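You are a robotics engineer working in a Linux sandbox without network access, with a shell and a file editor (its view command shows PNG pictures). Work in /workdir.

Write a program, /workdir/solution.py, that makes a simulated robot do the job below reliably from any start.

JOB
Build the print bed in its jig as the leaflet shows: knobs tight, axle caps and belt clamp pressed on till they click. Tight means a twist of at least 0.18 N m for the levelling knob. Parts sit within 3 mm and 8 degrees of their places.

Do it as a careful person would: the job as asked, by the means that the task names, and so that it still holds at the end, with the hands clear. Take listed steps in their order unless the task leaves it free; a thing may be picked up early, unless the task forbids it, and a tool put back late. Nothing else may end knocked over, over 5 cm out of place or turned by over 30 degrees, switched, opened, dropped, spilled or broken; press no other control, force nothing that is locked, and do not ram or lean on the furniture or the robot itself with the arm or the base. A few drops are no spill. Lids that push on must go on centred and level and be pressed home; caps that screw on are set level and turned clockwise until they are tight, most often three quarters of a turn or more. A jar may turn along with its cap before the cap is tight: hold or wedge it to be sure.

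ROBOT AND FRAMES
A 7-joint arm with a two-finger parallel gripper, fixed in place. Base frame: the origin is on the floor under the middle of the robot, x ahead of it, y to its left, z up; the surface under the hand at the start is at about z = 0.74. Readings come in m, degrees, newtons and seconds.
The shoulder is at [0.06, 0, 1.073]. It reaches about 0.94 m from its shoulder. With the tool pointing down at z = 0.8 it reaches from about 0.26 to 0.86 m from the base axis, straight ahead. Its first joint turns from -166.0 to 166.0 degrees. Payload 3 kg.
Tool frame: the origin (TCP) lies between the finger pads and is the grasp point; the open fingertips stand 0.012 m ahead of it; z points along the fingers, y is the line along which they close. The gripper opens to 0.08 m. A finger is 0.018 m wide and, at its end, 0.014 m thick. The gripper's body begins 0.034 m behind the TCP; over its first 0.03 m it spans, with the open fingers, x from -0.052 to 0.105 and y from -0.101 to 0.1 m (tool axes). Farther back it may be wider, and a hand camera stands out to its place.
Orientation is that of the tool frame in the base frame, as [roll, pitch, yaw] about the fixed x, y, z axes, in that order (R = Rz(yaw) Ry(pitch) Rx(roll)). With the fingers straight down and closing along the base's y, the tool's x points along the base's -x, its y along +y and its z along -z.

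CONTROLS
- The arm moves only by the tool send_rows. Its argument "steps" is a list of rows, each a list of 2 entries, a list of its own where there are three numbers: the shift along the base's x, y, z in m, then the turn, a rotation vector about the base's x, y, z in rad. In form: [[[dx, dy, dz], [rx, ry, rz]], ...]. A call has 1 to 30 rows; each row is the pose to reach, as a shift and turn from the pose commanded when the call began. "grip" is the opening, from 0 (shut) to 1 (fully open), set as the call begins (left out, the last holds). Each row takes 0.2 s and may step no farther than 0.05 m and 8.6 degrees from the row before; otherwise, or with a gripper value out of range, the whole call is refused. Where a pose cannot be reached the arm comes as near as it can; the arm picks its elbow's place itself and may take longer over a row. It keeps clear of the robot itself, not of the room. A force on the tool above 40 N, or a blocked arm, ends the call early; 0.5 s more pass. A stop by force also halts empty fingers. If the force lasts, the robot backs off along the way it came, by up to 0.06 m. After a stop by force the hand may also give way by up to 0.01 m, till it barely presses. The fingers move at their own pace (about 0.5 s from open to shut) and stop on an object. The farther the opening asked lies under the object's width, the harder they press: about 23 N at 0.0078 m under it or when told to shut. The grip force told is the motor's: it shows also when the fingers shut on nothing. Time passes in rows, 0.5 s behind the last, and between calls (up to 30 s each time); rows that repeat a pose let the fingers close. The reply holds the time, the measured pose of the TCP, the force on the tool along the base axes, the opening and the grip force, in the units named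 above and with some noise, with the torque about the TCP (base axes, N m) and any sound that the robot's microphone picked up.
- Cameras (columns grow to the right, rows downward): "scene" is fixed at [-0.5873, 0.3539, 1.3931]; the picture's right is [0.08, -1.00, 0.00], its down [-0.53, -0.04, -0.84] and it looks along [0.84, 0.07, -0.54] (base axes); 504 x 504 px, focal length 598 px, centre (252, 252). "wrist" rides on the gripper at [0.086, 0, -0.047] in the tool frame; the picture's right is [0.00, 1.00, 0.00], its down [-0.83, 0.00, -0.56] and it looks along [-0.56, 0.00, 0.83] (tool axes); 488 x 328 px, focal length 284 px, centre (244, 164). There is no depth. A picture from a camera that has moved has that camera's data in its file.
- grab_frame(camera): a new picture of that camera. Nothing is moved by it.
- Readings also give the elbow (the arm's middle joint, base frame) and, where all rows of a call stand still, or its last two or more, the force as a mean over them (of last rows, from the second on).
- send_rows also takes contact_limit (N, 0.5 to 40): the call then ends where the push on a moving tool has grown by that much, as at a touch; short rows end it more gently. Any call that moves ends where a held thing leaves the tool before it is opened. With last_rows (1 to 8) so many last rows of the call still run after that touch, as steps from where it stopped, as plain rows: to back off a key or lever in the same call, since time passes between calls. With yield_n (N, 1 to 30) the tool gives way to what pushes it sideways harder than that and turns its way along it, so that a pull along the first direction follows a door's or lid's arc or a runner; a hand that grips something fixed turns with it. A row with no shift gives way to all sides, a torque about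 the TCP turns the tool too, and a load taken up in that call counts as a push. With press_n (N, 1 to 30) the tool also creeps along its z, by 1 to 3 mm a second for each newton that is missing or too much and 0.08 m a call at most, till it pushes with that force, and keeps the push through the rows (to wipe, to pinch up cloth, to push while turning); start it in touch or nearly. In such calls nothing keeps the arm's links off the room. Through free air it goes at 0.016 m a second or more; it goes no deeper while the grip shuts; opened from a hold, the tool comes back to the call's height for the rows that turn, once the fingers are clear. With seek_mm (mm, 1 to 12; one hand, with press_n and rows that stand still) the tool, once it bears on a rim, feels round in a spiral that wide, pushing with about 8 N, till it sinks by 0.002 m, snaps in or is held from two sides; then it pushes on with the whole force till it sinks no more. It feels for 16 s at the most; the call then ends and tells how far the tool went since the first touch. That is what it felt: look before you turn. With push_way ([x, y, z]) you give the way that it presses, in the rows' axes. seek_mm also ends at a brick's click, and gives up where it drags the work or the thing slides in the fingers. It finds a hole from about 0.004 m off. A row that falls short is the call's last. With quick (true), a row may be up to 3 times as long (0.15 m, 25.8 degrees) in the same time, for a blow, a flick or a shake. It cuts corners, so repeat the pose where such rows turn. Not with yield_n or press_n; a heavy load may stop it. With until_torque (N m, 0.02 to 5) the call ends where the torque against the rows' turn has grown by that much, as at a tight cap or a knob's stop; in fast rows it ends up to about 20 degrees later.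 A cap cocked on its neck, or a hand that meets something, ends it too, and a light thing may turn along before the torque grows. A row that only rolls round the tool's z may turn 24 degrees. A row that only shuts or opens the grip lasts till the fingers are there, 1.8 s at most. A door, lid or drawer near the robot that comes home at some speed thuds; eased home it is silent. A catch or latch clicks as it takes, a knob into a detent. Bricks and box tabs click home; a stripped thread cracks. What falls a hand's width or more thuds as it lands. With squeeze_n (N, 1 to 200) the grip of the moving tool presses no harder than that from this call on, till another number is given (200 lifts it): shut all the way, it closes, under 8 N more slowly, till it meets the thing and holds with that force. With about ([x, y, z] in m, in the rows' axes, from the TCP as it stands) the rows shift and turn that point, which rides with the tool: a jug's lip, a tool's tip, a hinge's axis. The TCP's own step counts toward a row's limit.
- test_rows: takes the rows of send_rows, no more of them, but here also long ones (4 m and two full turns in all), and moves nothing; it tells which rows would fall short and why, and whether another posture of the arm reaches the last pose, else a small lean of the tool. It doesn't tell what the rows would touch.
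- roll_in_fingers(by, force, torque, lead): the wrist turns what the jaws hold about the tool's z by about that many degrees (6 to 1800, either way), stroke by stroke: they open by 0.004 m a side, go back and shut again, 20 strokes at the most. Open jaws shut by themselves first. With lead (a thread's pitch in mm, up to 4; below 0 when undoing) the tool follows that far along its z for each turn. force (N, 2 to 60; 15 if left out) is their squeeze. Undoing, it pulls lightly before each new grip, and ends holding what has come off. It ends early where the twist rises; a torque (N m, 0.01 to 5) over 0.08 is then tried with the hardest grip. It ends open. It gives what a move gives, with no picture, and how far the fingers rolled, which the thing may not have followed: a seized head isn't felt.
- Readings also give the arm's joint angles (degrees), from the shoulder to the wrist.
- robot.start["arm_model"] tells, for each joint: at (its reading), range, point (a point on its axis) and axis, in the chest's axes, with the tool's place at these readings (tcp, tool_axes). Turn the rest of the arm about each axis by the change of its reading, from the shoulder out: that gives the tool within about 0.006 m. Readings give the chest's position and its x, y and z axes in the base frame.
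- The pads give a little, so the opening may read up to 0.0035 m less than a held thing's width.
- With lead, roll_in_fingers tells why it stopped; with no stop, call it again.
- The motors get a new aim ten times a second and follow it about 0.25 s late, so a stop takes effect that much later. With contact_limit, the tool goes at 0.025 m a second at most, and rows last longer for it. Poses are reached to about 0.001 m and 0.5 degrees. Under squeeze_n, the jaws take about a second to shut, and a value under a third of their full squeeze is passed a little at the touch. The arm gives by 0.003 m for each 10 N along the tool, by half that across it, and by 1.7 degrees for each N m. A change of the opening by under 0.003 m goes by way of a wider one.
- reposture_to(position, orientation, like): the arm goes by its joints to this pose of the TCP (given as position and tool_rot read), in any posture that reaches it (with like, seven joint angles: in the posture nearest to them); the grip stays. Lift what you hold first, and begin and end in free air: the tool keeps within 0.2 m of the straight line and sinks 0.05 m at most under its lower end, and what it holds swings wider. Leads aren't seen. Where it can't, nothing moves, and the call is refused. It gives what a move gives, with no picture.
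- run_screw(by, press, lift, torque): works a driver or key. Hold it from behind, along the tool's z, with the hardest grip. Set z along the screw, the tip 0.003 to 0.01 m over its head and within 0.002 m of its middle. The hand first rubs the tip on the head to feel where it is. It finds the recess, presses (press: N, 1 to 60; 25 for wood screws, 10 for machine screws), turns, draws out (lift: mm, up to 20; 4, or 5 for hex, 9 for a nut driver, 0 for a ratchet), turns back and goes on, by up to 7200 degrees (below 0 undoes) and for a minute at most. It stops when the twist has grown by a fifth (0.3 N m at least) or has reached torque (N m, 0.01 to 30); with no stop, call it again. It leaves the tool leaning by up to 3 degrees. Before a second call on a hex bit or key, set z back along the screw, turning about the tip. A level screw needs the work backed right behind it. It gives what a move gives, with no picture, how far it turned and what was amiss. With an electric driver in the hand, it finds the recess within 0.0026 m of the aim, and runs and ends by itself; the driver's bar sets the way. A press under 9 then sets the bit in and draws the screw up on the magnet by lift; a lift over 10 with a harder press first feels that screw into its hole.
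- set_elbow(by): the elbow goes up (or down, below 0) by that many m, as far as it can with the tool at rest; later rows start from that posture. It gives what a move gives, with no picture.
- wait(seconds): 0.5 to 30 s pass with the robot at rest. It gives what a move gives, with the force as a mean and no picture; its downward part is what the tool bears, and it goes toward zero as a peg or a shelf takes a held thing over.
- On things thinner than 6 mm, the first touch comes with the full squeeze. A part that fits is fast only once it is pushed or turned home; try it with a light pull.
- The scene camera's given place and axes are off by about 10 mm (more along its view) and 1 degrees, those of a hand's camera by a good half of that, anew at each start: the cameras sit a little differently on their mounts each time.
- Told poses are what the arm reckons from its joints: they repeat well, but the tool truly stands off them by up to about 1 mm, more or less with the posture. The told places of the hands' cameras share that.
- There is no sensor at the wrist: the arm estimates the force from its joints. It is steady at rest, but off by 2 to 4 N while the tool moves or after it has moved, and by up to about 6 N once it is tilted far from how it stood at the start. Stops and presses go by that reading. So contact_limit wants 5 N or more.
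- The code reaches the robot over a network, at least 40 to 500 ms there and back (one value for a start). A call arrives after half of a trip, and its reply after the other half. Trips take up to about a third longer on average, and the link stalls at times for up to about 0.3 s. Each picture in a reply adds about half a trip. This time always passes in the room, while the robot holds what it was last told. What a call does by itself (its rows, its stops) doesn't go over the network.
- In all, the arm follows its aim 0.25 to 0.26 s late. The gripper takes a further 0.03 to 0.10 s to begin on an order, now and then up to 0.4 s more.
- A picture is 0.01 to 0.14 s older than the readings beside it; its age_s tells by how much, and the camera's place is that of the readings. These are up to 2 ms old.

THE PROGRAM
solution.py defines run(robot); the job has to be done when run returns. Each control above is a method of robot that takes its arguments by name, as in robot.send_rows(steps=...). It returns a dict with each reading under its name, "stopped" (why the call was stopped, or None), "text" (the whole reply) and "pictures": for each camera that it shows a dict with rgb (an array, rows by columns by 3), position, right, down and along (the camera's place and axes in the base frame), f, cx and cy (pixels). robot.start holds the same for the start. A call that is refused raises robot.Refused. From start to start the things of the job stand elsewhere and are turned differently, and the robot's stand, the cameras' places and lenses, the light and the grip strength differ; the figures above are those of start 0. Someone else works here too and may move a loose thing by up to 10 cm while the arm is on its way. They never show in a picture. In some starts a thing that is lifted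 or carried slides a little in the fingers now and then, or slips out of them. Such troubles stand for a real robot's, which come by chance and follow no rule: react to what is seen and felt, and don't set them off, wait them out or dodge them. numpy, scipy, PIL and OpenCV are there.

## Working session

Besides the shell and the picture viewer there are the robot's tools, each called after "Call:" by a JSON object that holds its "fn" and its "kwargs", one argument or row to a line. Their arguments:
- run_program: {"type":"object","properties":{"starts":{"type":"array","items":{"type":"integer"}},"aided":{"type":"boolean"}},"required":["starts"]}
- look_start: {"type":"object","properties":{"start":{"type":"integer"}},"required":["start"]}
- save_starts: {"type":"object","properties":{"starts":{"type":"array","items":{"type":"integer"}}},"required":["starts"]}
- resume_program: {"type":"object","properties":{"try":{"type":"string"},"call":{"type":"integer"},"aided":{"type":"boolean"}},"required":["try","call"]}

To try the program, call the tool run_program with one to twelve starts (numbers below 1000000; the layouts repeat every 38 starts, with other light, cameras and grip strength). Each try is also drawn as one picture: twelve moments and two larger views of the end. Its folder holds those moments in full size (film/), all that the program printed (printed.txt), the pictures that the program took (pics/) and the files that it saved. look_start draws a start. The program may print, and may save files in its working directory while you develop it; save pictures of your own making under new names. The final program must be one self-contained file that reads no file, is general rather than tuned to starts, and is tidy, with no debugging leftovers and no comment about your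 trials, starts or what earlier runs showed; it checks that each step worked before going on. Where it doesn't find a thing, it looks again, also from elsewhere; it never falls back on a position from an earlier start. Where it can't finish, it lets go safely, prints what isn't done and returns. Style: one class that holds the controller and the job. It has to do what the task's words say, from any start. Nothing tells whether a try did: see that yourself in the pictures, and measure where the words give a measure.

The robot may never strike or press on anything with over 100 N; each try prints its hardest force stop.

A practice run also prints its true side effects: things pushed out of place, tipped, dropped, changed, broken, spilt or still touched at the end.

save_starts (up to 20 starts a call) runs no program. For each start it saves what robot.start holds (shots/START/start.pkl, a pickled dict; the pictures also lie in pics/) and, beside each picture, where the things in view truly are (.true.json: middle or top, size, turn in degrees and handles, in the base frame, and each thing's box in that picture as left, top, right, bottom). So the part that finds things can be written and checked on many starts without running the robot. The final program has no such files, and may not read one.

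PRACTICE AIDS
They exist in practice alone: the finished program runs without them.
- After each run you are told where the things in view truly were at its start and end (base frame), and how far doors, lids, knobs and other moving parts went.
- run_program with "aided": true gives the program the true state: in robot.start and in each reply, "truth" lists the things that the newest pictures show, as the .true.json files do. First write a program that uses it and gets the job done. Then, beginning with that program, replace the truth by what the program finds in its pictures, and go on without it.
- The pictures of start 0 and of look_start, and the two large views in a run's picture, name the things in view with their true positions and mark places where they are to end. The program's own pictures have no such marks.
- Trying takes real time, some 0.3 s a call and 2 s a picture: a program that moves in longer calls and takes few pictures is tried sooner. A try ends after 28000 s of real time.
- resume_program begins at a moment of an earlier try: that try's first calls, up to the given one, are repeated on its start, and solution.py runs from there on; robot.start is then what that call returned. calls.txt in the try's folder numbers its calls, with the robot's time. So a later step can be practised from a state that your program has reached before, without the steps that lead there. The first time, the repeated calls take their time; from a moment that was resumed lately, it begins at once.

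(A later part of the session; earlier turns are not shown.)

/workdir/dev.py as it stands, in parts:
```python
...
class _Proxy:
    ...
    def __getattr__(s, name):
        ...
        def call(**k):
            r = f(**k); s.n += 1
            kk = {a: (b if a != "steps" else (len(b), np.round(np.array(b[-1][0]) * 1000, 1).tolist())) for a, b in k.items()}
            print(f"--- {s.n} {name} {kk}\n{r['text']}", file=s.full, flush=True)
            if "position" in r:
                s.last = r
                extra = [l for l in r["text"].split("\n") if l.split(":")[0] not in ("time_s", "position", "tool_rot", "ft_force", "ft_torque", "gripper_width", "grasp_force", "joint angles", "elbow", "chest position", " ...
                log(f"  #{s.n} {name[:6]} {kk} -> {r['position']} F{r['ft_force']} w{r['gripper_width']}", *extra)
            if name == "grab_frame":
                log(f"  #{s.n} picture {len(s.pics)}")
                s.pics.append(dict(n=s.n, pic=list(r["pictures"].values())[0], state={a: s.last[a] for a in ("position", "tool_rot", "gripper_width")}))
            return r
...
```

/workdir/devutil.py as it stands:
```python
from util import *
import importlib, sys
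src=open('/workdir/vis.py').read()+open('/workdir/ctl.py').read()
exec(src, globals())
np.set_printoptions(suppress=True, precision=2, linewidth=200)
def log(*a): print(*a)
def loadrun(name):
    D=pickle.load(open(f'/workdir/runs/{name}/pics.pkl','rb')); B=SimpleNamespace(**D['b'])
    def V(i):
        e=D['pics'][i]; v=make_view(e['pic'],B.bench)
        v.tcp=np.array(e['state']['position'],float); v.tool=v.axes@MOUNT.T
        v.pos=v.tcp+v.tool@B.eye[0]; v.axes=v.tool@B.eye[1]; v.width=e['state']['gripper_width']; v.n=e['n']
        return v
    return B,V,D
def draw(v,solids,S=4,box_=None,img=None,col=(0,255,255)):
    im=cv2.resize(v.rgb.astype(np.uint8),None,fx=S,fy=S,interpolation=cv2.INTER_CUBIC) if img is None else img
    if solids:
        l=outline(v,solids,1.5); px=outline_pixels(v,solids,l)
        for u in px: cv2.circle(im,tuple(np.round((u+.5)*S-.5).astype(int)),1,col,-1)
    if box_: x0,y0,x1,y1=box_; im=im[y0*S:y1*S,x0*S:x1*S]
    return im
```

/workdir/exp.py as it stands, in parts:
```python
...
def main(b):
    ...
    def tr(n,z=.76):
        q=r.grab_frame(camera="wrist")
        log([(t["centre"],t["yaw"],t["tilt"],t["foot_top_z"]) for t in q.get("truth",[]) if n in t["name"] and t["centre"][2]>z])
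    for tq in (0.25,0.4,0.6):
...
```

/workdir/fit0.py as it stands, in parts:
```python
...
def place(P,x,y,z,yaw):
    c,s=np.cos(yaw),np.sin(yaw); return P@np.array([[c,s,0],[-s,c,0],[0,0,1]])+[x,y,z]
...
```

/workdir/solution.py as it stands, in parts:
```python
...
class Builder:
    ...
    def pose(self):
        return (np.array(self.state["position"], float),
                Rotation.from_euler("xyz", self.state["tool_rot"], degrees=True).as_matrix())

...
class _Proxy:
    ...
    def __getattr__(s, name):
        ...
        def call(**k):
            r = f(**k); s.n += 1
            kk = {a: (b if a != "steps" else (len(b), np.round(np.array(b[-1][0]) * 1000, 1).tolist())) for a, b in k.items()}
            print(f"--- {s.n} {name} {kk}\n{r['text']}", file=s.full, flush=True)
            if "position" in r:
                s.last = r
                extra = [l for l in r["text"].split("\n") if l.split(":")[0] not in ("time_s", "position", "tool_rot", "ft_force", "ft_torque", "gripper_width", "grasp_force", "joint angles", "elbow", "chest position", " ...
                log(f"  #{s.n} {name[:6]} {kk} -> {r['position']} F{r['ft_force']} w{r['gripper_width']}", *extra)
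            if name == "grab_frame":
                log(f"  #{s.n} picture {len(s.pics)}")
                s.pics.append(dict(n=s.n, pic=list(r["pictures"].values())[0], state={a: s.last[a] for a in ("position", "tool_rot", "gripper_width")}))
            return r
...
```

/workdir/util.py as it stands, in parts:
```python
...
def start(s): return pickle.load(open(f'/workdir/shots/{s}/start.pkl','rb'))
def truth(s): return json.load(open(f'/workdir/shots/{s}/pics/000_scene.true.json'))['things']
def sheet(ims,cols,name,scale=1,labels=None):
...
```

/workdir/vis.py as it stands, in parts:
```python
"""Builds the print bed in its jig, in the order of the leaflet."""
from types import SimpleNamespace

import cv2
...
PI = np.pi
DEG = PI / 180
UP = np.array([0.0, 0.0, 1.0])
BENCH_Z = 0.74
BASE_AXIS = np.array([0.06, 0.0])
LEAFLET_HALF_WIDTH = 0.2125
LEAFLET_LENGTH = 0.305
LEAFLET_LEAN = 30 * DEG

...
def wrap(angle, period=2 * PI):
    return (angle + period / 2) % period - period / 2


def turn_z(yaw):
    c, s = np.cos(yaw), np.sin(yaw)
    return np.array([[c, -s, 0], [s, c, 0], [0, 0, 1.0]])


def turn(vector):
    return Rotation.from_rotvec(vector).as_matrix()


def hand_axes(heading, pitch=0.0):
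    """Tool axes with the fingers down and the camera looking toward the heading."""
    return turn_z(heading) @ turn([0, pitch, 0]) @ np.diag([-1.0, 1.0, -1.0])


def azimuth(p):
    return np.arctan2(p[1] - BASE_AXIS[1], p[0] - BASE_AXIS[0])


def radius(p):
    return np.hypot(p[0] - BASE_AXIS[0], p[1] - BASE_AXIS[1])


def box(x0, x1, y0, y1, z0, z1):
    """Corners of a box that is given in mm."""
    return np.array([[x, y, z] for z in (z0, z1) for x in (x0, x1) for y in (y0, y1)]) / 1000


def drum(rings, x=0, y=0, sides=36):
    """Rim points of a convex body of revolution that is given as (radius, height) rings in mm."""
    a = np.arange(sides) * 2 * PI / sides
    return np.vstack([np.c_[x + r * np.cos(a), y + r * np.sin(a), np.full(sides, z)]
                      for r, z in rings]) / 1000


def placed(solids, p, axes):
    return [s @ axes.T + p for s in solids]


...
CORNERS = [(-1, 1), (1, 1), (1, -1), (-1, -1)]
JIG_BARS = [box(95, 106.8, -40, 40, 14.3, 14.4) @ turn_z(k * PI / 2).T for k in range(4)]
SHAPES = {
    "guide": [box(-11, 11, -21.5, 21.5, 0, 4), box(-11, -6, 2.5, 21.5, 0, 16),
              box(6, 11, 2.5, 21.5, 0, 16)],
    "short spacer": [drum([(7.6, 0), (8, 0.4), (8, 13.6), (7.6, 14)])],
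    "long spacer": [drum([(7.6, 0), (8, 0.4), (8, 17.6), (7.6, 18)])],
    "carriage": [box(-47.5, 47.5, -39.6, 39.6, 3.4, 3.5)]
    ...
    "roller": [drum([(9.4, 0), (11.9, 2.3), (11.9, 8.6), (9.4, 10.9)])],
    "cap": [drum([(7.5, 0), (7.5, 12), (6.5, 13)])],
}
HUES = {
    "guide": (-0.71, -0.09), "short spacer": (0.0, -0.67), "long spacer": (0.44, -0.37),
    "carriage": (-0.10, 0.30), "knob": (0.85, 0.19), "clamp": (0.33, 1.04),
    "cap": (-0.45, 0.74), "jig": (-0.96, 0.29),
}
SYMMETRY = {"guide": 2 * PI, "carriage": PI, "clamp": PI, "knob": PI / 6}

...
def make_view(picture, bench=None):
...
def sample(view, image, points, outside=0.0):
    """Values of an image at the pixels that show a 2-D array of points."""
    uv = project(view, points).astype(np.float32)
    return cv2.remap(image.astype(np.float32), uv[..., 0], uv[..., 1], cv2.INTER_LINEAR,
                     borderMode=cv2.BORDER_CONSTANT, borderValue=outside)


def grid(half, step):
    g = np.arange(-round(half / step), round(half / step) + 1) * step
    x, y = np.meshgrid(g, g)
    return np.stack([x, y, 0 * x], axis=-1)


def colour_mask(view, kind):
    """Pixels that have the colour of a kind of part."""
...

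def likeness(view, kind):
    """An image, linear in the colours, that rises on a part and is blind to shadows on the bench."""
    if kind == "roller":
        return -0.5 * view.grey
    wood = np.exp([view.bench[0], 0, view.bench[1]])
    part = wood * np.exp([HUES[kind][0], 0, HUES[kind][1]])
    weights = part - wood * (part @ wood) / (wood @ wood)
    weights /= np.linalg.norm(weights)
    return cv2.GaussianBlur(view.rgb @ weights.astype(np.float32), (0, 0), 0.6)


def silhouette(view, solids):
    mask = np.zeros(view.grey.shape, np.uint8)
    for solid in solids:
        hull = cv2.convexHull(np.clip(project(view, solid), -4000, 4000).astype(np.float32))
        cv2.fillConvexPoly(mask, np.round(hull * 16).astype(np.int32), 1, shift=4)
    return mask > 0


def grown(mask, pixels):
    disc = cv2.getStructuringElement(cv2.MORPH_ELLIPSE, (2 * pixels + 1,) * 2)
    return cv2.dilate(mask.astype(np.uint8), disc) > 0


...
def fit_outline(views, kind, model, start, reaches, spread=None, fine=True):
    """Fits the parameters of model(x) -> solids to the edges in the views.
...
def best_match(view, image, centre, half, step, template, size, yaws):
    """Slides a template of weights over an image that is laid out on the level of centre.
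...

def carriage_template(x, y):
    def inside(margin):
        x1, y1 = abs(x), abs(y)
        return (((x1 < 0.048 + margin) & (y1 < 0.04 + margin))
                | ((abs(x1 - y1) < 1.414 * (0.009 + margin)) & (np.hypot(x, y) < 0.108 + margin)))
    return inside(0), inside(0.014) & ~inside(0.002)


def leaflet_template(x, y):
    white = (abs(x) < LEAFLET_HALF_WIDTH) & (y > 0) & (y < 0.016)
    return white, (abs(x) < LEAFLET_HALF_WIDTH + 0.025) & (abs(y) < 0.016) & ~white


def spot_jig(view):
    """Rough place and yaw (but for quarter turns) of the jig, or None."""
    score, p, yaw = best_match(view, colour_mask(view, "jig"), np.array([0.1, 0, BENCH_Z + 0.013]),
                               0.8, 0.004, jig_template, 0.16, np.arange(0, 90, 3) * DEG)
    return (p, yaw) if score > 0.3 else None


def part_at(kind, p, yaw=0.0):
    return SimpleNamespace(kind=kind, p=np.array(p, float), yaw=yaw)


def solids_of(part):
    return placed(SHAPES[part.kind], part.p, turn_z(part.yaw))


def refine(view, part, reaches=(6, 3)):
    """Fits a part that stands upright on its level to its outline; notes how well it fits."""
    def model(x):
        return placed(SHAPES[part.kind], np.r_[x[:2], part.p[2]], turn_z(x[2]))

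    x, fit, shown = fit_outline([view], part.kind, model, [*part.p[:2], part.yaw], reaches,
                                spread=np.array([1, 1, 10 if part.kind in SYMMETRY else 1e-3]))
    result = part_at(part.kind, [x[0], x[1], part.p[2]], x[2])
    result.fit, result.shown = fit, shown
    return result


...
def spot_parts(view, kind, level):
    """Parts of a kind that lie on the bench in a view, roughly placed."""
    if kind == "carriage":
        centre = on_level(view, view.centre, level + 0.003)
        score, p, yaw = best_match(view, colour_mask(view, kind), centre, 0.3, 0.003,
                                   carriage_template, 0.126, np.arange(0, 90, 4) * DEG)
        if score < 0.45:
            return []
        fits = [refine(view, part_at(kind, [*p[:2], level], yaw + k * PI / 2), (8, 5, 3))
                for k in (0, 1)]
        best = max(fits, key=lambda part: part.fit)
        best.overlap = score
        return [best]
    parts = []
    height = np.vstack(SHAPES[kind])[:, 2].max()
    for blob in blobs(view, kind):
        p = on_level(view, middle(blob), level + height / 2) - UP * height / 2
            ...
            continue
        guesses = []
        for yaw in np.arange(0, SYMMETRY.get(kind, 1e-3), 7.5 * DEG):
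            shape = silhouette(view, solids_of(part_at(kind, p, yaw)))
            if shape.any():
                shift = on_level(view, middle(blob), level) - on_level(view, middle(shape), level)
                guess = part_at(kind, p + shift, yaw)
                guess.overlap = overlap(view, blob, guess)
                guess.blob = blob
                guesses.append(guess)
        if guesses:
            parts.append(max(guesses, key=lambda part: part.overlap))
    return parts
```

View /workdir/v/a.png

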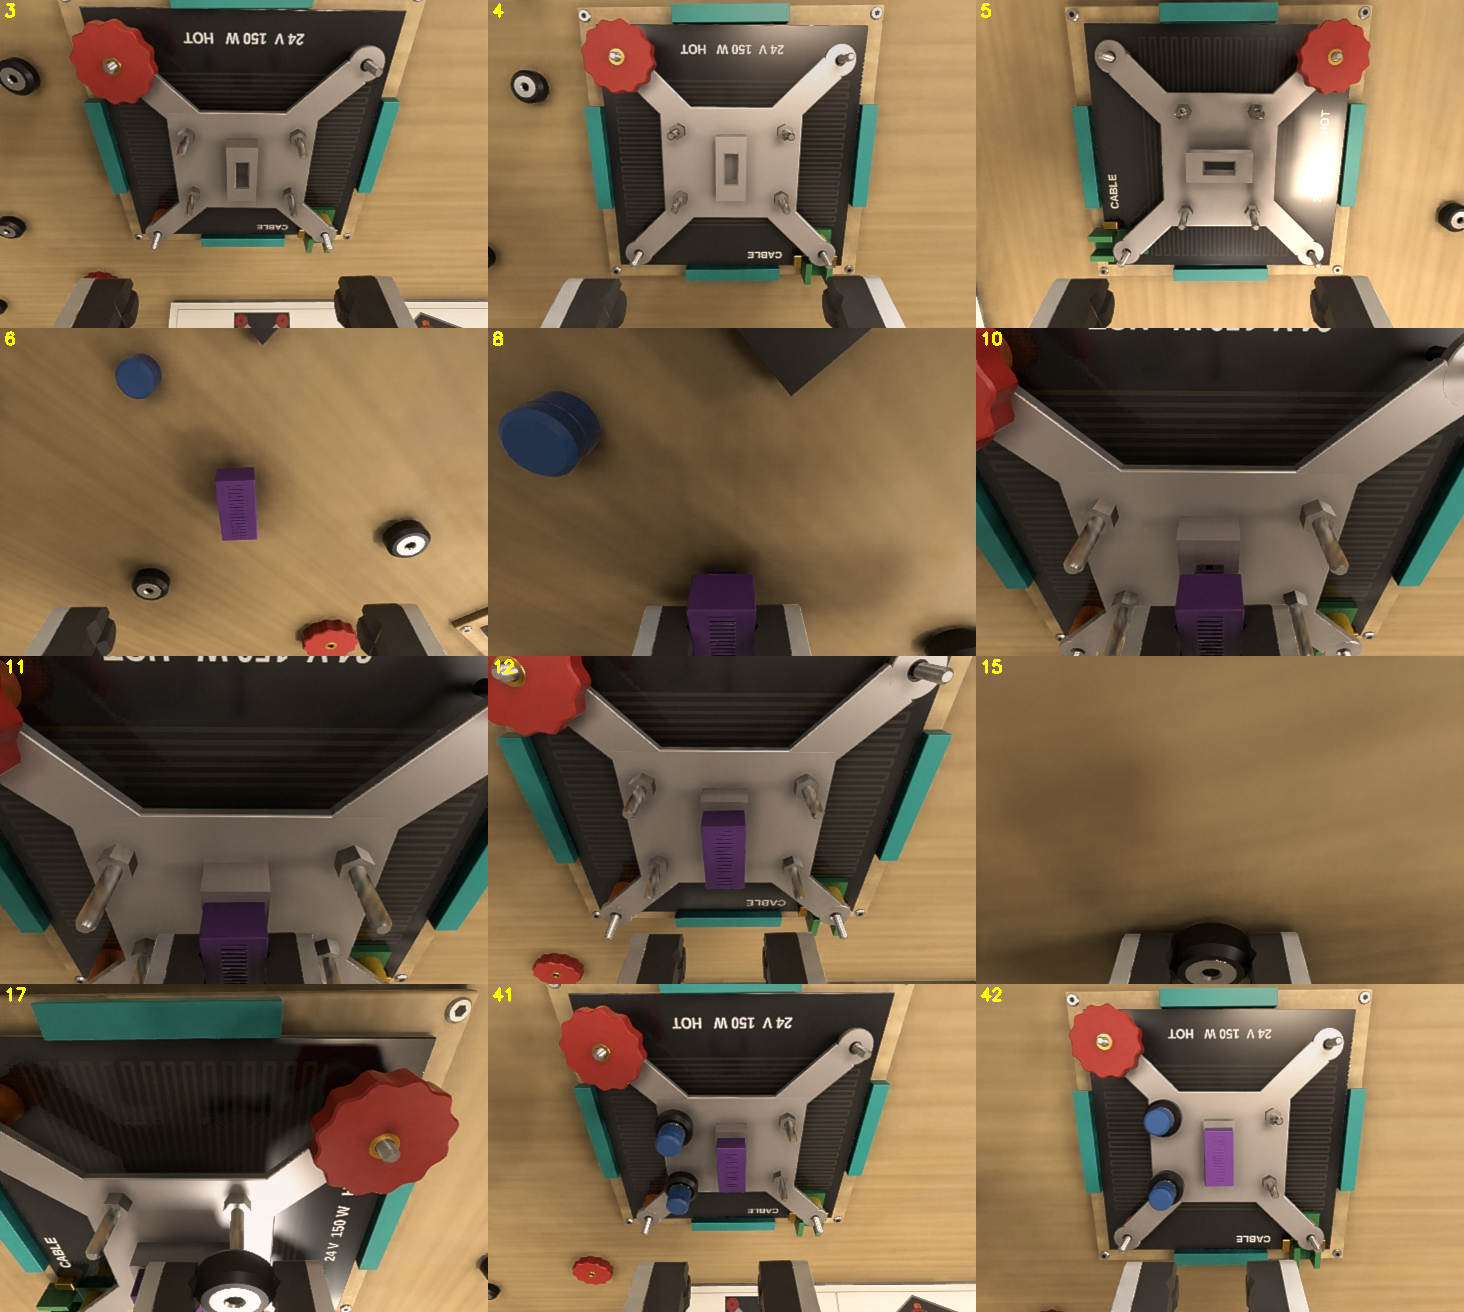

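```bash
cd /workdir && cat > t10.py <<'E'
from devutil import *
print(np.round([start(s)['chest position'] for s in range(38)],3)[[0,1,2,3,12,26,37]].tolist(), np.ptp([start(s)['chest position'] for s in range(38)],axis=0))
print(np.round([min(t['foot_top_z'][0] for t in truth(s)) for s in range(38)],3).min(), np.round([max(t['foot_top_z'][0] for t in truth(s)) for s in range(38)],3).max())
def span(p,axes):
    S=np.array([.06,0,1.073]); q=p-0.207*axes[:,2]-S
    al=q@axes[:,2]; return np.hypot(al,np.sqrt(q@q-al*al)-0.088)
for s in range(38):
    for t in truth(s):
        c=np.array(t['centre']); r=radius(c)
        if t['name'] in('cable guide','bed carriage') and r>.78:
            yaw=t['yaw']*DEG; p=np.r_[c[:2],.74+.019]
            if t['name'][0]=='c': p+=turn_z(yaw)@[0,.012,0]
            rel=wrap(yaw+PI/2-azimuth(c),PI)/DEG
            h=azimuth(c)+PI+rel*DEG
            print(s,t['name'],round(r,3),round(rel),[round(span(p,hand_axes(h,q*DEG)),3) for q in(0,10,20,30)],[round(span(p,hand_axes(azimuth(c)+PI+wrap(rel*DEG,PI/2),q*DEG)),3) for q in(10,20,30)])
print(span(np.array([0.2503, 0.2217, 0.825]),hand_axes(0)),span(np.array([0.2049, 0.281, 0.762]),hand_axes(0)),span(np.array([0.2038, 0.2806, 0.825]),hand_axes(0)))
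E
python t10.py
```

```text
[[0.0, -0.0, 1.073], [0.0, 0.0, 1.073], [0.0, -0.0, 1.073], [0.0, -0.0, 1.073], [0.0, 0.0, 1.073], [0.0, 0.0, 1.073], [0.0, 0.0, 1.073]] [0. 0. 0.]
0.74 0.74
1 bed carriage 0.857 -46 [np.float64(0.776), np.float64(0.754), np.float64(0.736), np.float64(0.722)] [np.float64(0.754), np.float64(0.735), np.float64(0.721)]
2 cable guide 0.83 49 [np.float64(0.742), np.float64(0.722), np.float64(0.705), np.float64(0.692)] [np.float64(0.718), np.float64(0.698), np.float64(0.683)]
3 cable guide 0.821 79 [np.float64(0.743), np.float64(0.738), np.float64(0.735), np.float64(0.734)] [np.float64(0.713), np.float64(0.688), np.float64(0.669)]
9 bed carriage 0.829 55 [np.float64(0.749), np.float64(0.731), np.float64(0.717), np.float64(0.706)] [np.float64(0.724), np.float64(0.702), np.float64(0.686)]
14 bed carriage 0.807 -40 [np.float64(0.727), np.float64(0.703), np.float64(0.684), np.float64(0.669)] [np.float64(0.703), np.float64(0.684), np.float64(0.669)]
19 cable guide 0.817 19 [np.float64(0.748), np.float64(0.718), np.float64(0.694), np.float64(0.676)] [np.float64(0.718), np.float64(0.694), np.float64(0.676)]
19 bed carriage 0.83 -14 [np.float64(0.75), np.float64(0.72), np.float64(0.695), np.float64(0.677)] [np.float64(0.72), np.float64(0.695), np.float64(0.677)]
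21 cable guide 0.79 -42 [np.float64(0.702), np.float64(0.679), np.float64(0.661), np.float64(0.647)] [np.float64(0.679), np.float64(0.661), np.float64(0.647)]
26 bed carriage 0.799 44 [np.float64(0.719), np.float64(0.696), np.float64(0.678), np.float64(0.664)] [np.float64(0.696), np.float64(0.678), np.float64(0.664)]
31 cable guide 0.787 -38 [np.float64(0.717), np.float64(0.692), np.float64(0.672), np.float64(0.657)] [np.float64(0.692), np.float64(0.672), np.float64(0.657)]
34 bed carriage 0.792 69 [np.float64(0.712), np.float64(0.702), np.float64(0.694), np.float64(0.689)] [np.float64(0.683), np.float64(0.66), np.float64(0.642)]
0.20824878553383586 0.25074466642967264 0.23096926600712858
```

```bash
cd /workdir && cat > t10.py <<'E'
from devutil import *
B,V,D=loadrun('010_start0')
for i in range(len(D['pics'])): print(i,D['pics'][i]['n'],D['pics'][i]['state']['gripper_width'],end=' | ')
print()
for i,c in((13,[.571,.315]),(20,[.42,.264])):
    v=V(i); p=refine(v,part_at('roller',c+[B.level]))
    g=lambda view,kind: view.grey
    old=likeness; globals()['likeness']=g
    x,f,s=fit_outline([v],'x',lambda x:placed([drum([(x[2]*1000,11)])],np.r_[x[:2],B.level],np.eye(3)),[*p.p[:2],.0075],(4,3)); globals()['likeness']=old
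    print(p.p*1000,x*1000,f)
# bed and carriage from above
ims=[]
for i in (4,42):
    v=V(i)
    bars=placed([box(95,107,-42,42,6,15)@turn_z(k*PI/2).T for k in range(4)],B.jig.p,turn_z(B.jig.yaw))
    v.seen&=~grown(silhouette(v,bars),3)
    x,f,s=fit_outline([v],'roller',lambda x:placed([box(-x[3]*1000,x[3]*1000,-x[3]*1000,x[3]*1000,10-x[4]*1000,10)],np.r_[x[:2],B.level],turn_z(x[2])),[*B.jig.p[:2],B.jig.yaw,.095,.003],(5,3),spread=np.array([1,1,1,1,1e-5]),fine=False)
    print('bed',(x[:2]-B.jig.p[:2])*1000,(x[2]-B.jig.yaw)/DEG,x[3:]*1000,f,s)
    im=draw(v,placed([box(-95,95,-95,95,7,10)],np.r_[x[:2],B.level],turn_z(x[2])),3)
    v=V(i); c=refine(v,part_at('carriage',B.jig.p+UP*.028,B.jig.yaw),(5,3)); print('car',(c.p-B.jig.p)*1000,(c.yaw-B.jig.yaw)/DEG,c.fit)
    ims.append(draw(v,solids_of(c),3,(80,0,410,300),im,(255,0,255)))
sheet(ims,2,'a',.75)
E
python t10.py
```

```text
0 2 0.0645 | 1 4 0.0646 | 2 6 0.065 | 3 9 0.065 | 4 11 0.065 | 5 13 0.065 | 6 15 0.08 | 7 18 0.0278 | 8 20 0.0173 | 9 23 0.0173 | 10 25 0.0173 | 11 27 0.0173 | 12 34 0.0253 | 13 36 0.0796 | 14 39 0.0343 | 15 41 0.0231 | 16 44 0.0232 | 17 46 0.0232 | 18 48 0.0231 | 19 51 0.031 | 20 53 0.0796 | 21 56 0.0336 | 22 58 0.0232 | 23 61 0.0232 | 24 63 0.0232 | 25 65 0.0232 | 26 68 0.0312 | 27 70 0.08 | 28 73 0.0248 | 29 75 0.0139 | 30 78 0.0139 | 31 80 0.0139 | 32 82 0.0139 | 33 89 0.0223 | 34 91 0.0796 | 35 94 0.0253 | 36 96 0.0139 | 37 100 0.0139 | 38 102 0.0139 | 39 104 0.0139 | 40 111 0.0221 | 41 113 0.0221 | 42 115 0.0221 | Traceback (most recent call last):
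  File "/workdir/t10.py", line 9, in <module>
    x,f,s=fit_outline([v],'x',lambda x:placed([drum([(x[2]*1000,11)])],np.r_[x[:2],B.level],np.eye(3)),[*p.p[:2],.0075],(4,3)); globals()['likeness']=old
          ~~~~~~~~~~~^^^^^^^^^^^^^^^^^^^^^^^^^^^^^^^^^^^^^^^^^^^^^^^^^^^^^^^^^^^^^^^^^^^^^^^^^^^^^^^^^^^^^^^^^^^^^^^^^^^^^^^^^
  File "<string>", line 241, in fit_outline
  File "<string>", line 156, in likeness
KeyError: 'x'
```

View /workdir/v/a.png

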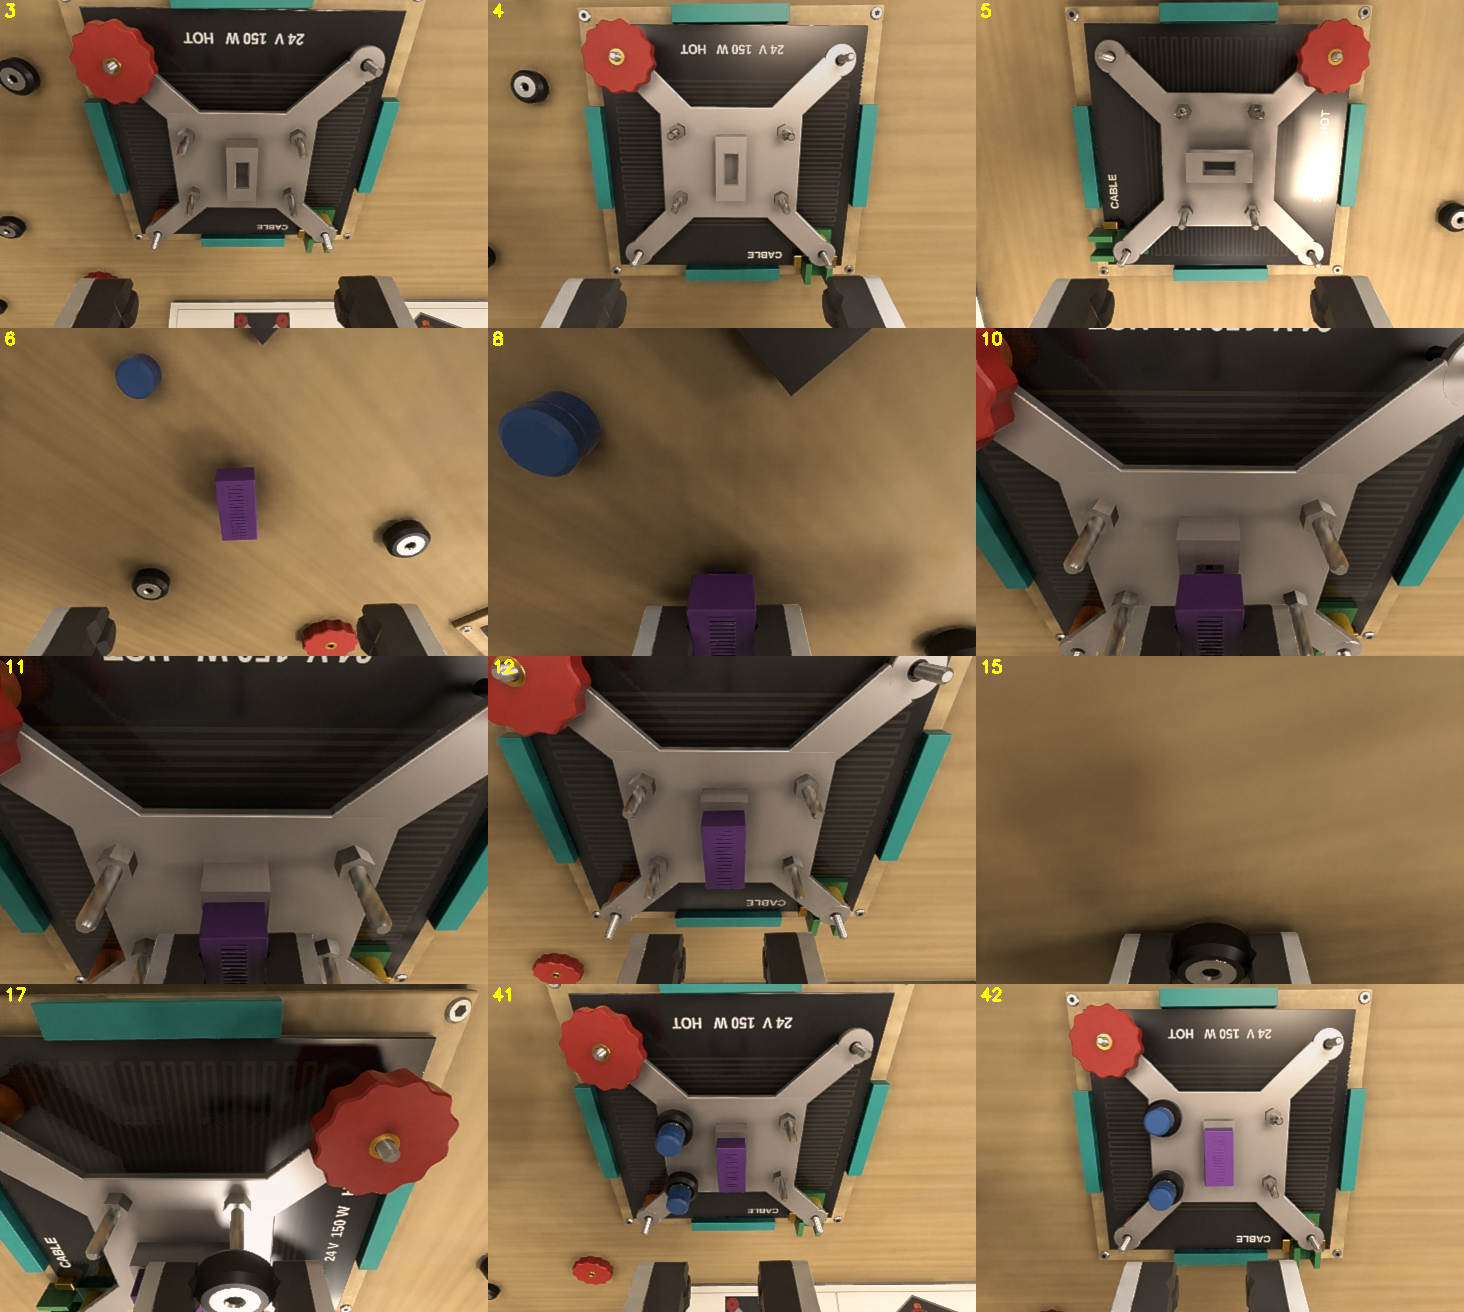

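```bash
cd /workdir && python - <<'E'
s=open('vis.py').read()
a=s.index('def likeness'); b=s.index('def silhouette')
s=s[:a]+'''def likeness(view, kind):
    """An image that rises on a part, and is blind to light and shade on the bench and on grey things."""
    if kind in ("roller", "bed", "bearing"):
        return (0.5 if kind == "bearing" else -0.5) * view.grey

    def colour(hue):
        return np.exp([view.bench[0] + hue[0], 0, view.bench[1] + hue[1]])

    part, images = colour(HUES[kind]), []
    for ground in [(0, 0)] + [HUES["carriage"]] * (kind not in ("carriage", "jig")):
        other = colour(ground)
        weights = part - other * (part @ other) / (other @ other)
        images.append(view.rgb @ (0.5 * weights / (weights @ part)).astype(np.float32))
    return cv2.GaussianBlur(np.min(images, axis=0), (0, 0), 0.6)


'''+s[b:]
s=s.replace('''    "cap": [drum([(7.5, 0), (7.5, 12), (6.5, 13)])],
''','''    "cap": [drum([(7.5, 0), (7.5, 12), (6.5, 13)])],
    "bearing": [drum([(7.5, 11)])],
    "bed": [box(-95, 95, -95, 95, 7, 10)],
''')
s=s.replace('SYMMETRY = {"guide": 2 * PI, "carriage": PI, "clamp": PI, "knob": PI / 6}','SYMMETRY = {"guide": 2 * PI, "carriage": PI, "clamp": PI, "knob": PI / 6, "bed": PI / 2}')
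open('vis.py','w').write(s)
s=open('t10.py').read()
s=s.replace("[v],'x',","[v],'bearing',").replace("globals()['likeness']=g","pass").replace("for i in range(len(D['pics'])): print","for i in []: print")
open('t10.py','w').write(s)
E
python t10.py
```

```text
[570.96 315.47 740.05] [570.96 315.45   7.58] 1.0
[419.49 264.11 740.05] [419.5  264.12   7.59] 1.0
bed [ 0.06 -0.27] -0.6566844587605442 [94.42  3.  ] 0.7419354838709677 0.5155925155925156
car [ 0.58 -0.07 28.  ] -0.898590379722726 0.8517179023508138
bed [ 0.24 -0.39] -0.37719029372847795 [94.37  3.  ] 0.752 0.5197505197505198
car [ 0.64 -0.15 28.  ] -0.5808017988496539 0.8321299638989169
```

```bash
cd /workdir && python - <<'E'
s=open('vis.py').read()
s=s.replace('drum([(7.5, 11)])','drum([(7.6, 11)])').replace('box(-95, 95, -95, 95, 7, 10)','box(-94.4, 94.4, -94.4, 94.4, 7, 10)')
s=s.replace('BASE_AXIS = np.array([0.06, 0.0])','SHOULDER = np.array([0.06, 0.0, 1.073])').replace('BASE_AXIS','SHOULDER')
a=s.index('def carriage_template'); b=s.index('def leaflet_template')
s=s[:a]+'''def carriage_covers(x, y, margin):
    x, y = abs(x), abs(y)
    return (((x < 0.048 + margin) & (y < 0.04 + margin))
            | ((abs(x - y) < 1.414 * (0.009 + margin)) & (np.hypot(x, y) < 0.108 + margin)))


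def carriage_template(x, y):
    return carriage_covers(x, y, 0), carriage_covers(x, y, 0.014) & ~carriage_covers(x, y, 0.002)


'''+s[b:]
s=s.replace('''def refine(view, part, reaches=(6, 3)):
    """Fits a part that stands upright on its level to its outline; notes how well it fits."""
    def model(x):
        return placed(SHAPES[part.kind], np.r_[x[:2], part.p[2]], turn_z(x[2]))

    x, fit, shown = fit_outline([view], part.kind, model, [*part.p[:2], part.yaw], reaches,
                                spread=np.array([1, 1, 10 if part.kind in SYMMETRY else 1e-3]))
    result = part_at(part.kind, [x[0], x[1], part.p[2]], x[2])
    result.fit, result.shown = fit, shown
    return result
''','''def local(frame, points):
    """Points in the frame of a part."""
    return (points - frame.p) @ turn_z(frame.yaw)


def spot_on(frame, x, y, z=0):
    """The point that lies so many mm from the origin of a part, along its axes."""
    return frame.p + turn_z(frame.yaw) @ np.array([x, y, z]) / 1000


def refine(views, part, reaches=(6, 3), spread=(1, 1, 1e-6), fine=True):
    """Fits an upright part to its outline, by default on its level; notes how well it fits."""
    def model(x):
        return placed(SHAPES[part.kind], x[:3], turn_z(x[3]))

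    x, fit, shown = fit_outline(views, part.kind, model, [*part.p, part.yaw], reaches,
                                np.array([*spread, 10 if part.kind in SYMMETRY else 1e-3]), fine)
    result = part_at(part.kind, x[:3], x[3])
    result.fit, result.shown = fit, shown
    return result
''')
s=s.replace('fits = [refine(view, part_at','fits = [refine([view], part_at')
s=s.replace('''                guess.blob = blob
''','')
open('vis.py','w').write(s)
E
cat > ctl.py <<'E'


# ---------------------------------------------------------------- the arm
# A heading is the way that the hand's camera faces; a pitch leans the hand toward that way.

def slab(x0, x1, y0, y1, z, step=10):
    """A level raster of points that is given in mm."""
    return np.array([[x, y, z] for x in np.linspace(x0, x1, int((x1 - x0) / step) + 2)
                     for y in np.linspace(y0, y1, int((y1 - y0) / step) + 2)]) / 1000


EYE = np.array([0.086, 0.0, -0.047])
MOUNT = np.array([[0, -0.82714, -0.56199], [1, 0, 0], [0, -0.56199, 0.82714]])
HAND = np.vstack([slab(-52, 40, -101, 101, -34), slab(-52, 40, -101, 101, -100, 25),
                  slab(40, 105, -35, 35, -34), slab(40, 105, -35, 35, -75, 25),
                  slab(-65, 65, -65, 65, -200, 25)])
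FINGERTIP = 0.012
OPENING = 0.08
TRAVEL = 0.085
SHORTEST_SPAN, LONGEST_SPAN = 0.222, 0.706


def span(p, axes):
    """Distance from the shoulder to the wrist at a pose of the tool."""
    flange = p - 0.207 * axes[:, 2] - SHOULDER
    along = flange @ axes[:, 2]
    return np.hypot(along, np.sqrt(flange @ flange - along ** 2) - 0.088)


def unwound(p, heading):
    """The heading, in the turn that the last joint can take at p."""
    return azimuth(p) + wrap(heading - azimuth(p) - PI / 4) + PI / 4


def wrist_allows(p, heading):
    return abs(unwound(p, heading) - azimuth(p) - PI / 4) < 148 * DEG


def outward(p):
    return turn_z(azimuth(p))[:, 0]


def within_span(p, axes, shortest=0.245, longest=0.69):
    """The point moved toward or away from the robot till the arm reaches it with ease."""
    for _ in range(4):
        p = p + outward(p) * (np.clip(span(p, axes), shortest, longest) - span(p, axes))
    return p


def resampled(path, step):
    """Rows of (x, y, z, heading, pitch) along a path, each a step at most from the last."""
    gaps = np.diff(path, axis=0)
    costs = np.maximum(np.linalg.norm(gaps[:, :3], axis=1) / step, np.linalg.norm(gaps[:, 3:], axis=1) / 0.135)
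    ends = np.r_[0, np.cumsum(costs + 1e-9)]
    marks = np.linspace(0, ends[-1], int(ends[-1]) + 2)[1:]
    return np.column_stack([np.interp(marks, ends, column) for column in path.T])


# ---------------------------------------------------------------- the job
# Places are in mm from the middle of the bed, and heights in mm above the bench.

STUDS = [(70 * x, 70 * y) for x, y in CORNERS]
AXLES = [(36 * x, 24 * y) for x, y in CORNERS]
STUD_TOP, BOSS_TOP, AXLE_TOP, CAP_TOP = 47.5, 44, 57.5, 62
STEPS = ([("guide", (-70, 80.5)), ("short spacer", STUDS[0])] + [("long spacer", at) for at in STUDS[1:]]
         + [("carriage", (0, 0))] + [("knob", STUDS[k]) for k in (0, 2, 1, 3)] + [("clamp", (0, 0))]
         + [("roller", at) for at in AXLES] + [("cap", at) for at in AXLES])
Kind = namedtuple("Kind", "width tip entry seat")
KINDS = {
    "guide": Kind(22, 7.5, STUD_TOP, 10), "short spacer": Kind(16, 3, STUD_TOP, 14),
    "long spacer": Kind(16, 5, STUD_TOP, 10), "carriage": Kind(20, 6, STUD_TOP, 28),
    "knob": Kind(43, 3, STUD_TOP, 32), "clamp": Kind(18, 11, BOSS_TOP, 35),
    "roller": Kind(24, 3, AXLE_TOP, 38), "cap": Kind(15, 3, AXLE_TOP, 49),
}
KEYED = ("guide", "carriage", "clamp")
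THREAD_START, THREAD_LEAD = 36.5, 0.8
TWIST_WANTED, TWIST_ENOUGH = 0.3, 0.23
MAP_CELL = 0.004


class Setback(Exception):
    """A try at a step failed; another may work."""


class Unfinished(Exception):
    """The job cannot go on."""


class Builder:
    def __init__(self, robot):
        self.robot = robot
        self.state = robot.start
        self.aim = self.pose()
        self.eye = EYE, MOUNT
        self.bench = None
        self.level = BENCH_Z
        self.jig = self.bed = self.carriage = self.leaflet = self.load = None
        self.ahead = 0.0
        self.latched = False
        self.loose, self.blocked, self.mounted = [], [], []
        self.cells = grid(1.0, MAP_CELL)
        self.free = np.zeros(self.cells.shape[:2], bool)

    # ------------------------------------------------------------ moving

    def pose(self):
        return (np.array(self.state["position"], float),
                Rotation.from_euler("xyz", self.state["tool_rot"], degrees=True).as_matrix())

    def attitude(self):
        axes = self.aim[1]
        return np.arctan2(-axes[0, 1], axes[1, 1]), np.arcsin(np.clip(axes[2, 0], -1, 1))

    def note(self, reply):
        """Keeps track of the commanded pose, of catches and of the thing in the fingers."""
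        self.state = reply
        p, axes = self.pose()
        if "row's line" in (reply["stopped"] or ""):
            self.aim = np.r_[self.aim[0][:2], p[2]], self.aim[1]
        off = Rotation.from_matrix(axes @ self.aim[1].T).magnitude()
        if "measured one" in reply["text"] or np.linalg.norm(p - self.aim[0]) > 0.002 or off > DEG:
            self.aim = p, axes
        for sound in re.findall("snap|click|pop", str(reply.get("heard", ""))):
            self.latched = sound != "pop"
        if self.load and reply["gripper_width"] < self.load.width / 2:
            kind, self.load = self.load.kind, None
            self.loose.append(part_at(kind, np.r_[p[:2], self.level]))
            raise Setback(f"the {kind} slipped out of the fingers")
        return reply

    def follow(self, poses, **options):
        for first in range(0, len(poses), 30):
            chunk = poses[first:first + 30]
            p0, axes0 = self.aim
            rows = [[(p - p0).tolist(), Rotation.from_matrix(axes @ axes0.T).as_rotvec().tolist()]
                    for p, axes in chunk]
            reply = self.robot.send_rows(steps=rows, **options)
            self.aim = chunk[-1]
            if self.note(reply)["stopped"] or "out of reach" in reply["text"]:
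                return False
        return True

    def move(self, p, axes=None, step=0.02, **options):
        """Moves in a straight line; tells whether nothing stopped it."""
        p0, axes0 = self.aim
        w = np.zeros(3) if axes is None else Rotation.from_matrix(axes @ axes0.T).as_rotvec()
        n = int(max(np.linalg.norm(p - p0) / step, np.linalg.norm(w) / 0.13)) + 1
        return self.follow([(p0 + (p - p0) * k / n, turn(w * k / n) @ axes0) for k in range(1, n + 1)],
                           **options)

    def press(self, force, **options):
        self.follow([self.aim] * 4, press_n=force, **options)
        self.aim = self.pose()

    def grip(self, width):
        self.follow([self.aim] * 2, grip=min(width / OPENING, 1.0))

    def tallest(self):
        return (CAP_TOP if self.carriage else STUD_TOP) / 1000

    def lowest_height(self, p):
        """How low the tool may pass a place. Loads go low over the bench, and rise at the jig."""
        if not self.load:
            return self.level + TRAVEL
        from_jig = abs(local(self.jig, p)[:2]).max() - 0.075 - self.load.reach
        return self.level + self.load.hang + max(0.036, self.tallest() + 0.01 - max(from_jig, 0))

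    def off_leaflet(self, p):
        """The nearest point before the leaflet at which the hand is free to turn."""
        if not self.leaflet:
            return p
        return p - turn_z(self.leaflet.yaw)[:, 1] * max(0, local(self.leaflet, p)[1] + 0.125)

    def leaflet_gap(self, p, axes):
        x, y, z = local(self.leaflet, HAND @ axes.T + p).T
        return np.maximum(abs(x) - LEAFLET_HALF_WIDTH - 0.012, z * np.tan(LEAFLET_LEAN) - y).min()

    def travel(self, p, heading, pitch=0.0, **options):
        """Goes up, across (round the leaflet) and down to a pose."""
        p0, (heading0, pitch0) = self.aim[0], self.attitude()
        start, end = np.r_[p0, unwound(p0, heading0), pitch0], np.r_[p, unwound(p, heading), pitch]
        nodes = [start, np.r_[self.off_leaflet(p0), start[3:]], np.r_[self.off_leaflet(p), end[3:]], end]
        path = np.vstack([np.linspace(a, b, 40) for a, b in zip(nodes, nodes[1:])])
        for row in path:
            row[2] = max(self.lowest_height(row[:3]), 0 if self.load else row[2])
        spans = [span(row[:3], hand_axes(*row[3:])) for row in path[[0, -1]]]
        for row in path:
            row[:3] = within_span(row[:3], hand_axes(*row[3:]), min(0.245, *spans), max(0.69, *spans))
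        legs = [resampled(leg, step) for leg, step in
                [(np.array([start, path[0]]), 0.015), (path, 0.025 if self.load else 0.04),
                 (np.array([path[-1], end]), 0.015)]]
        rows = np.vstack([part for leg in legs for part in (leg, leg[-1:])])
        if not self.follow([(row[:3], hand_axes(*row[3:])) for row in rows], **options):
            raise Setback("the arm did not get where it was sent")
        self.aim = self.aim[0] + 0.4 * (self.pose()[0] - self.aim[0]), self.aim[1]

    def raise_elbow(self):
        if abs(self.state["joint angles"][2]) > 22:
            self.note(self.robot.set_elbow(by=0.15))

    # ------------------------------------------------------------ looking

    def aim_camera(self, view):
        view.pos = view.tcp + view.tool @ self.eye[0]
        view.axes = view.tool @ self.eye[1]

    def snap(self):
        view = make_view(self.robot.grab_frame(camera="wrist")["pictures"]["wrist"], self.bench)
        view.tcp, view.tool = self.pose()[0], view.axes @ MOUNT.T
        self.aim_camera(view)
        if not self.load:
            view.seen[245:] = False
            view.seen[245:, 175:313] = self.state["gripper_width"] > 0.075
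        return view

    def look_at(self, target, distance, heading, pitch):
        axes = hand_axes(heading, pitch)
        p = target - axes @ (self.eye[1][:, 2] * distance + self.eye[0])
        p = within_span(np.r_[p[:2], max(p[2], self.level + TRAVEL)], axes)
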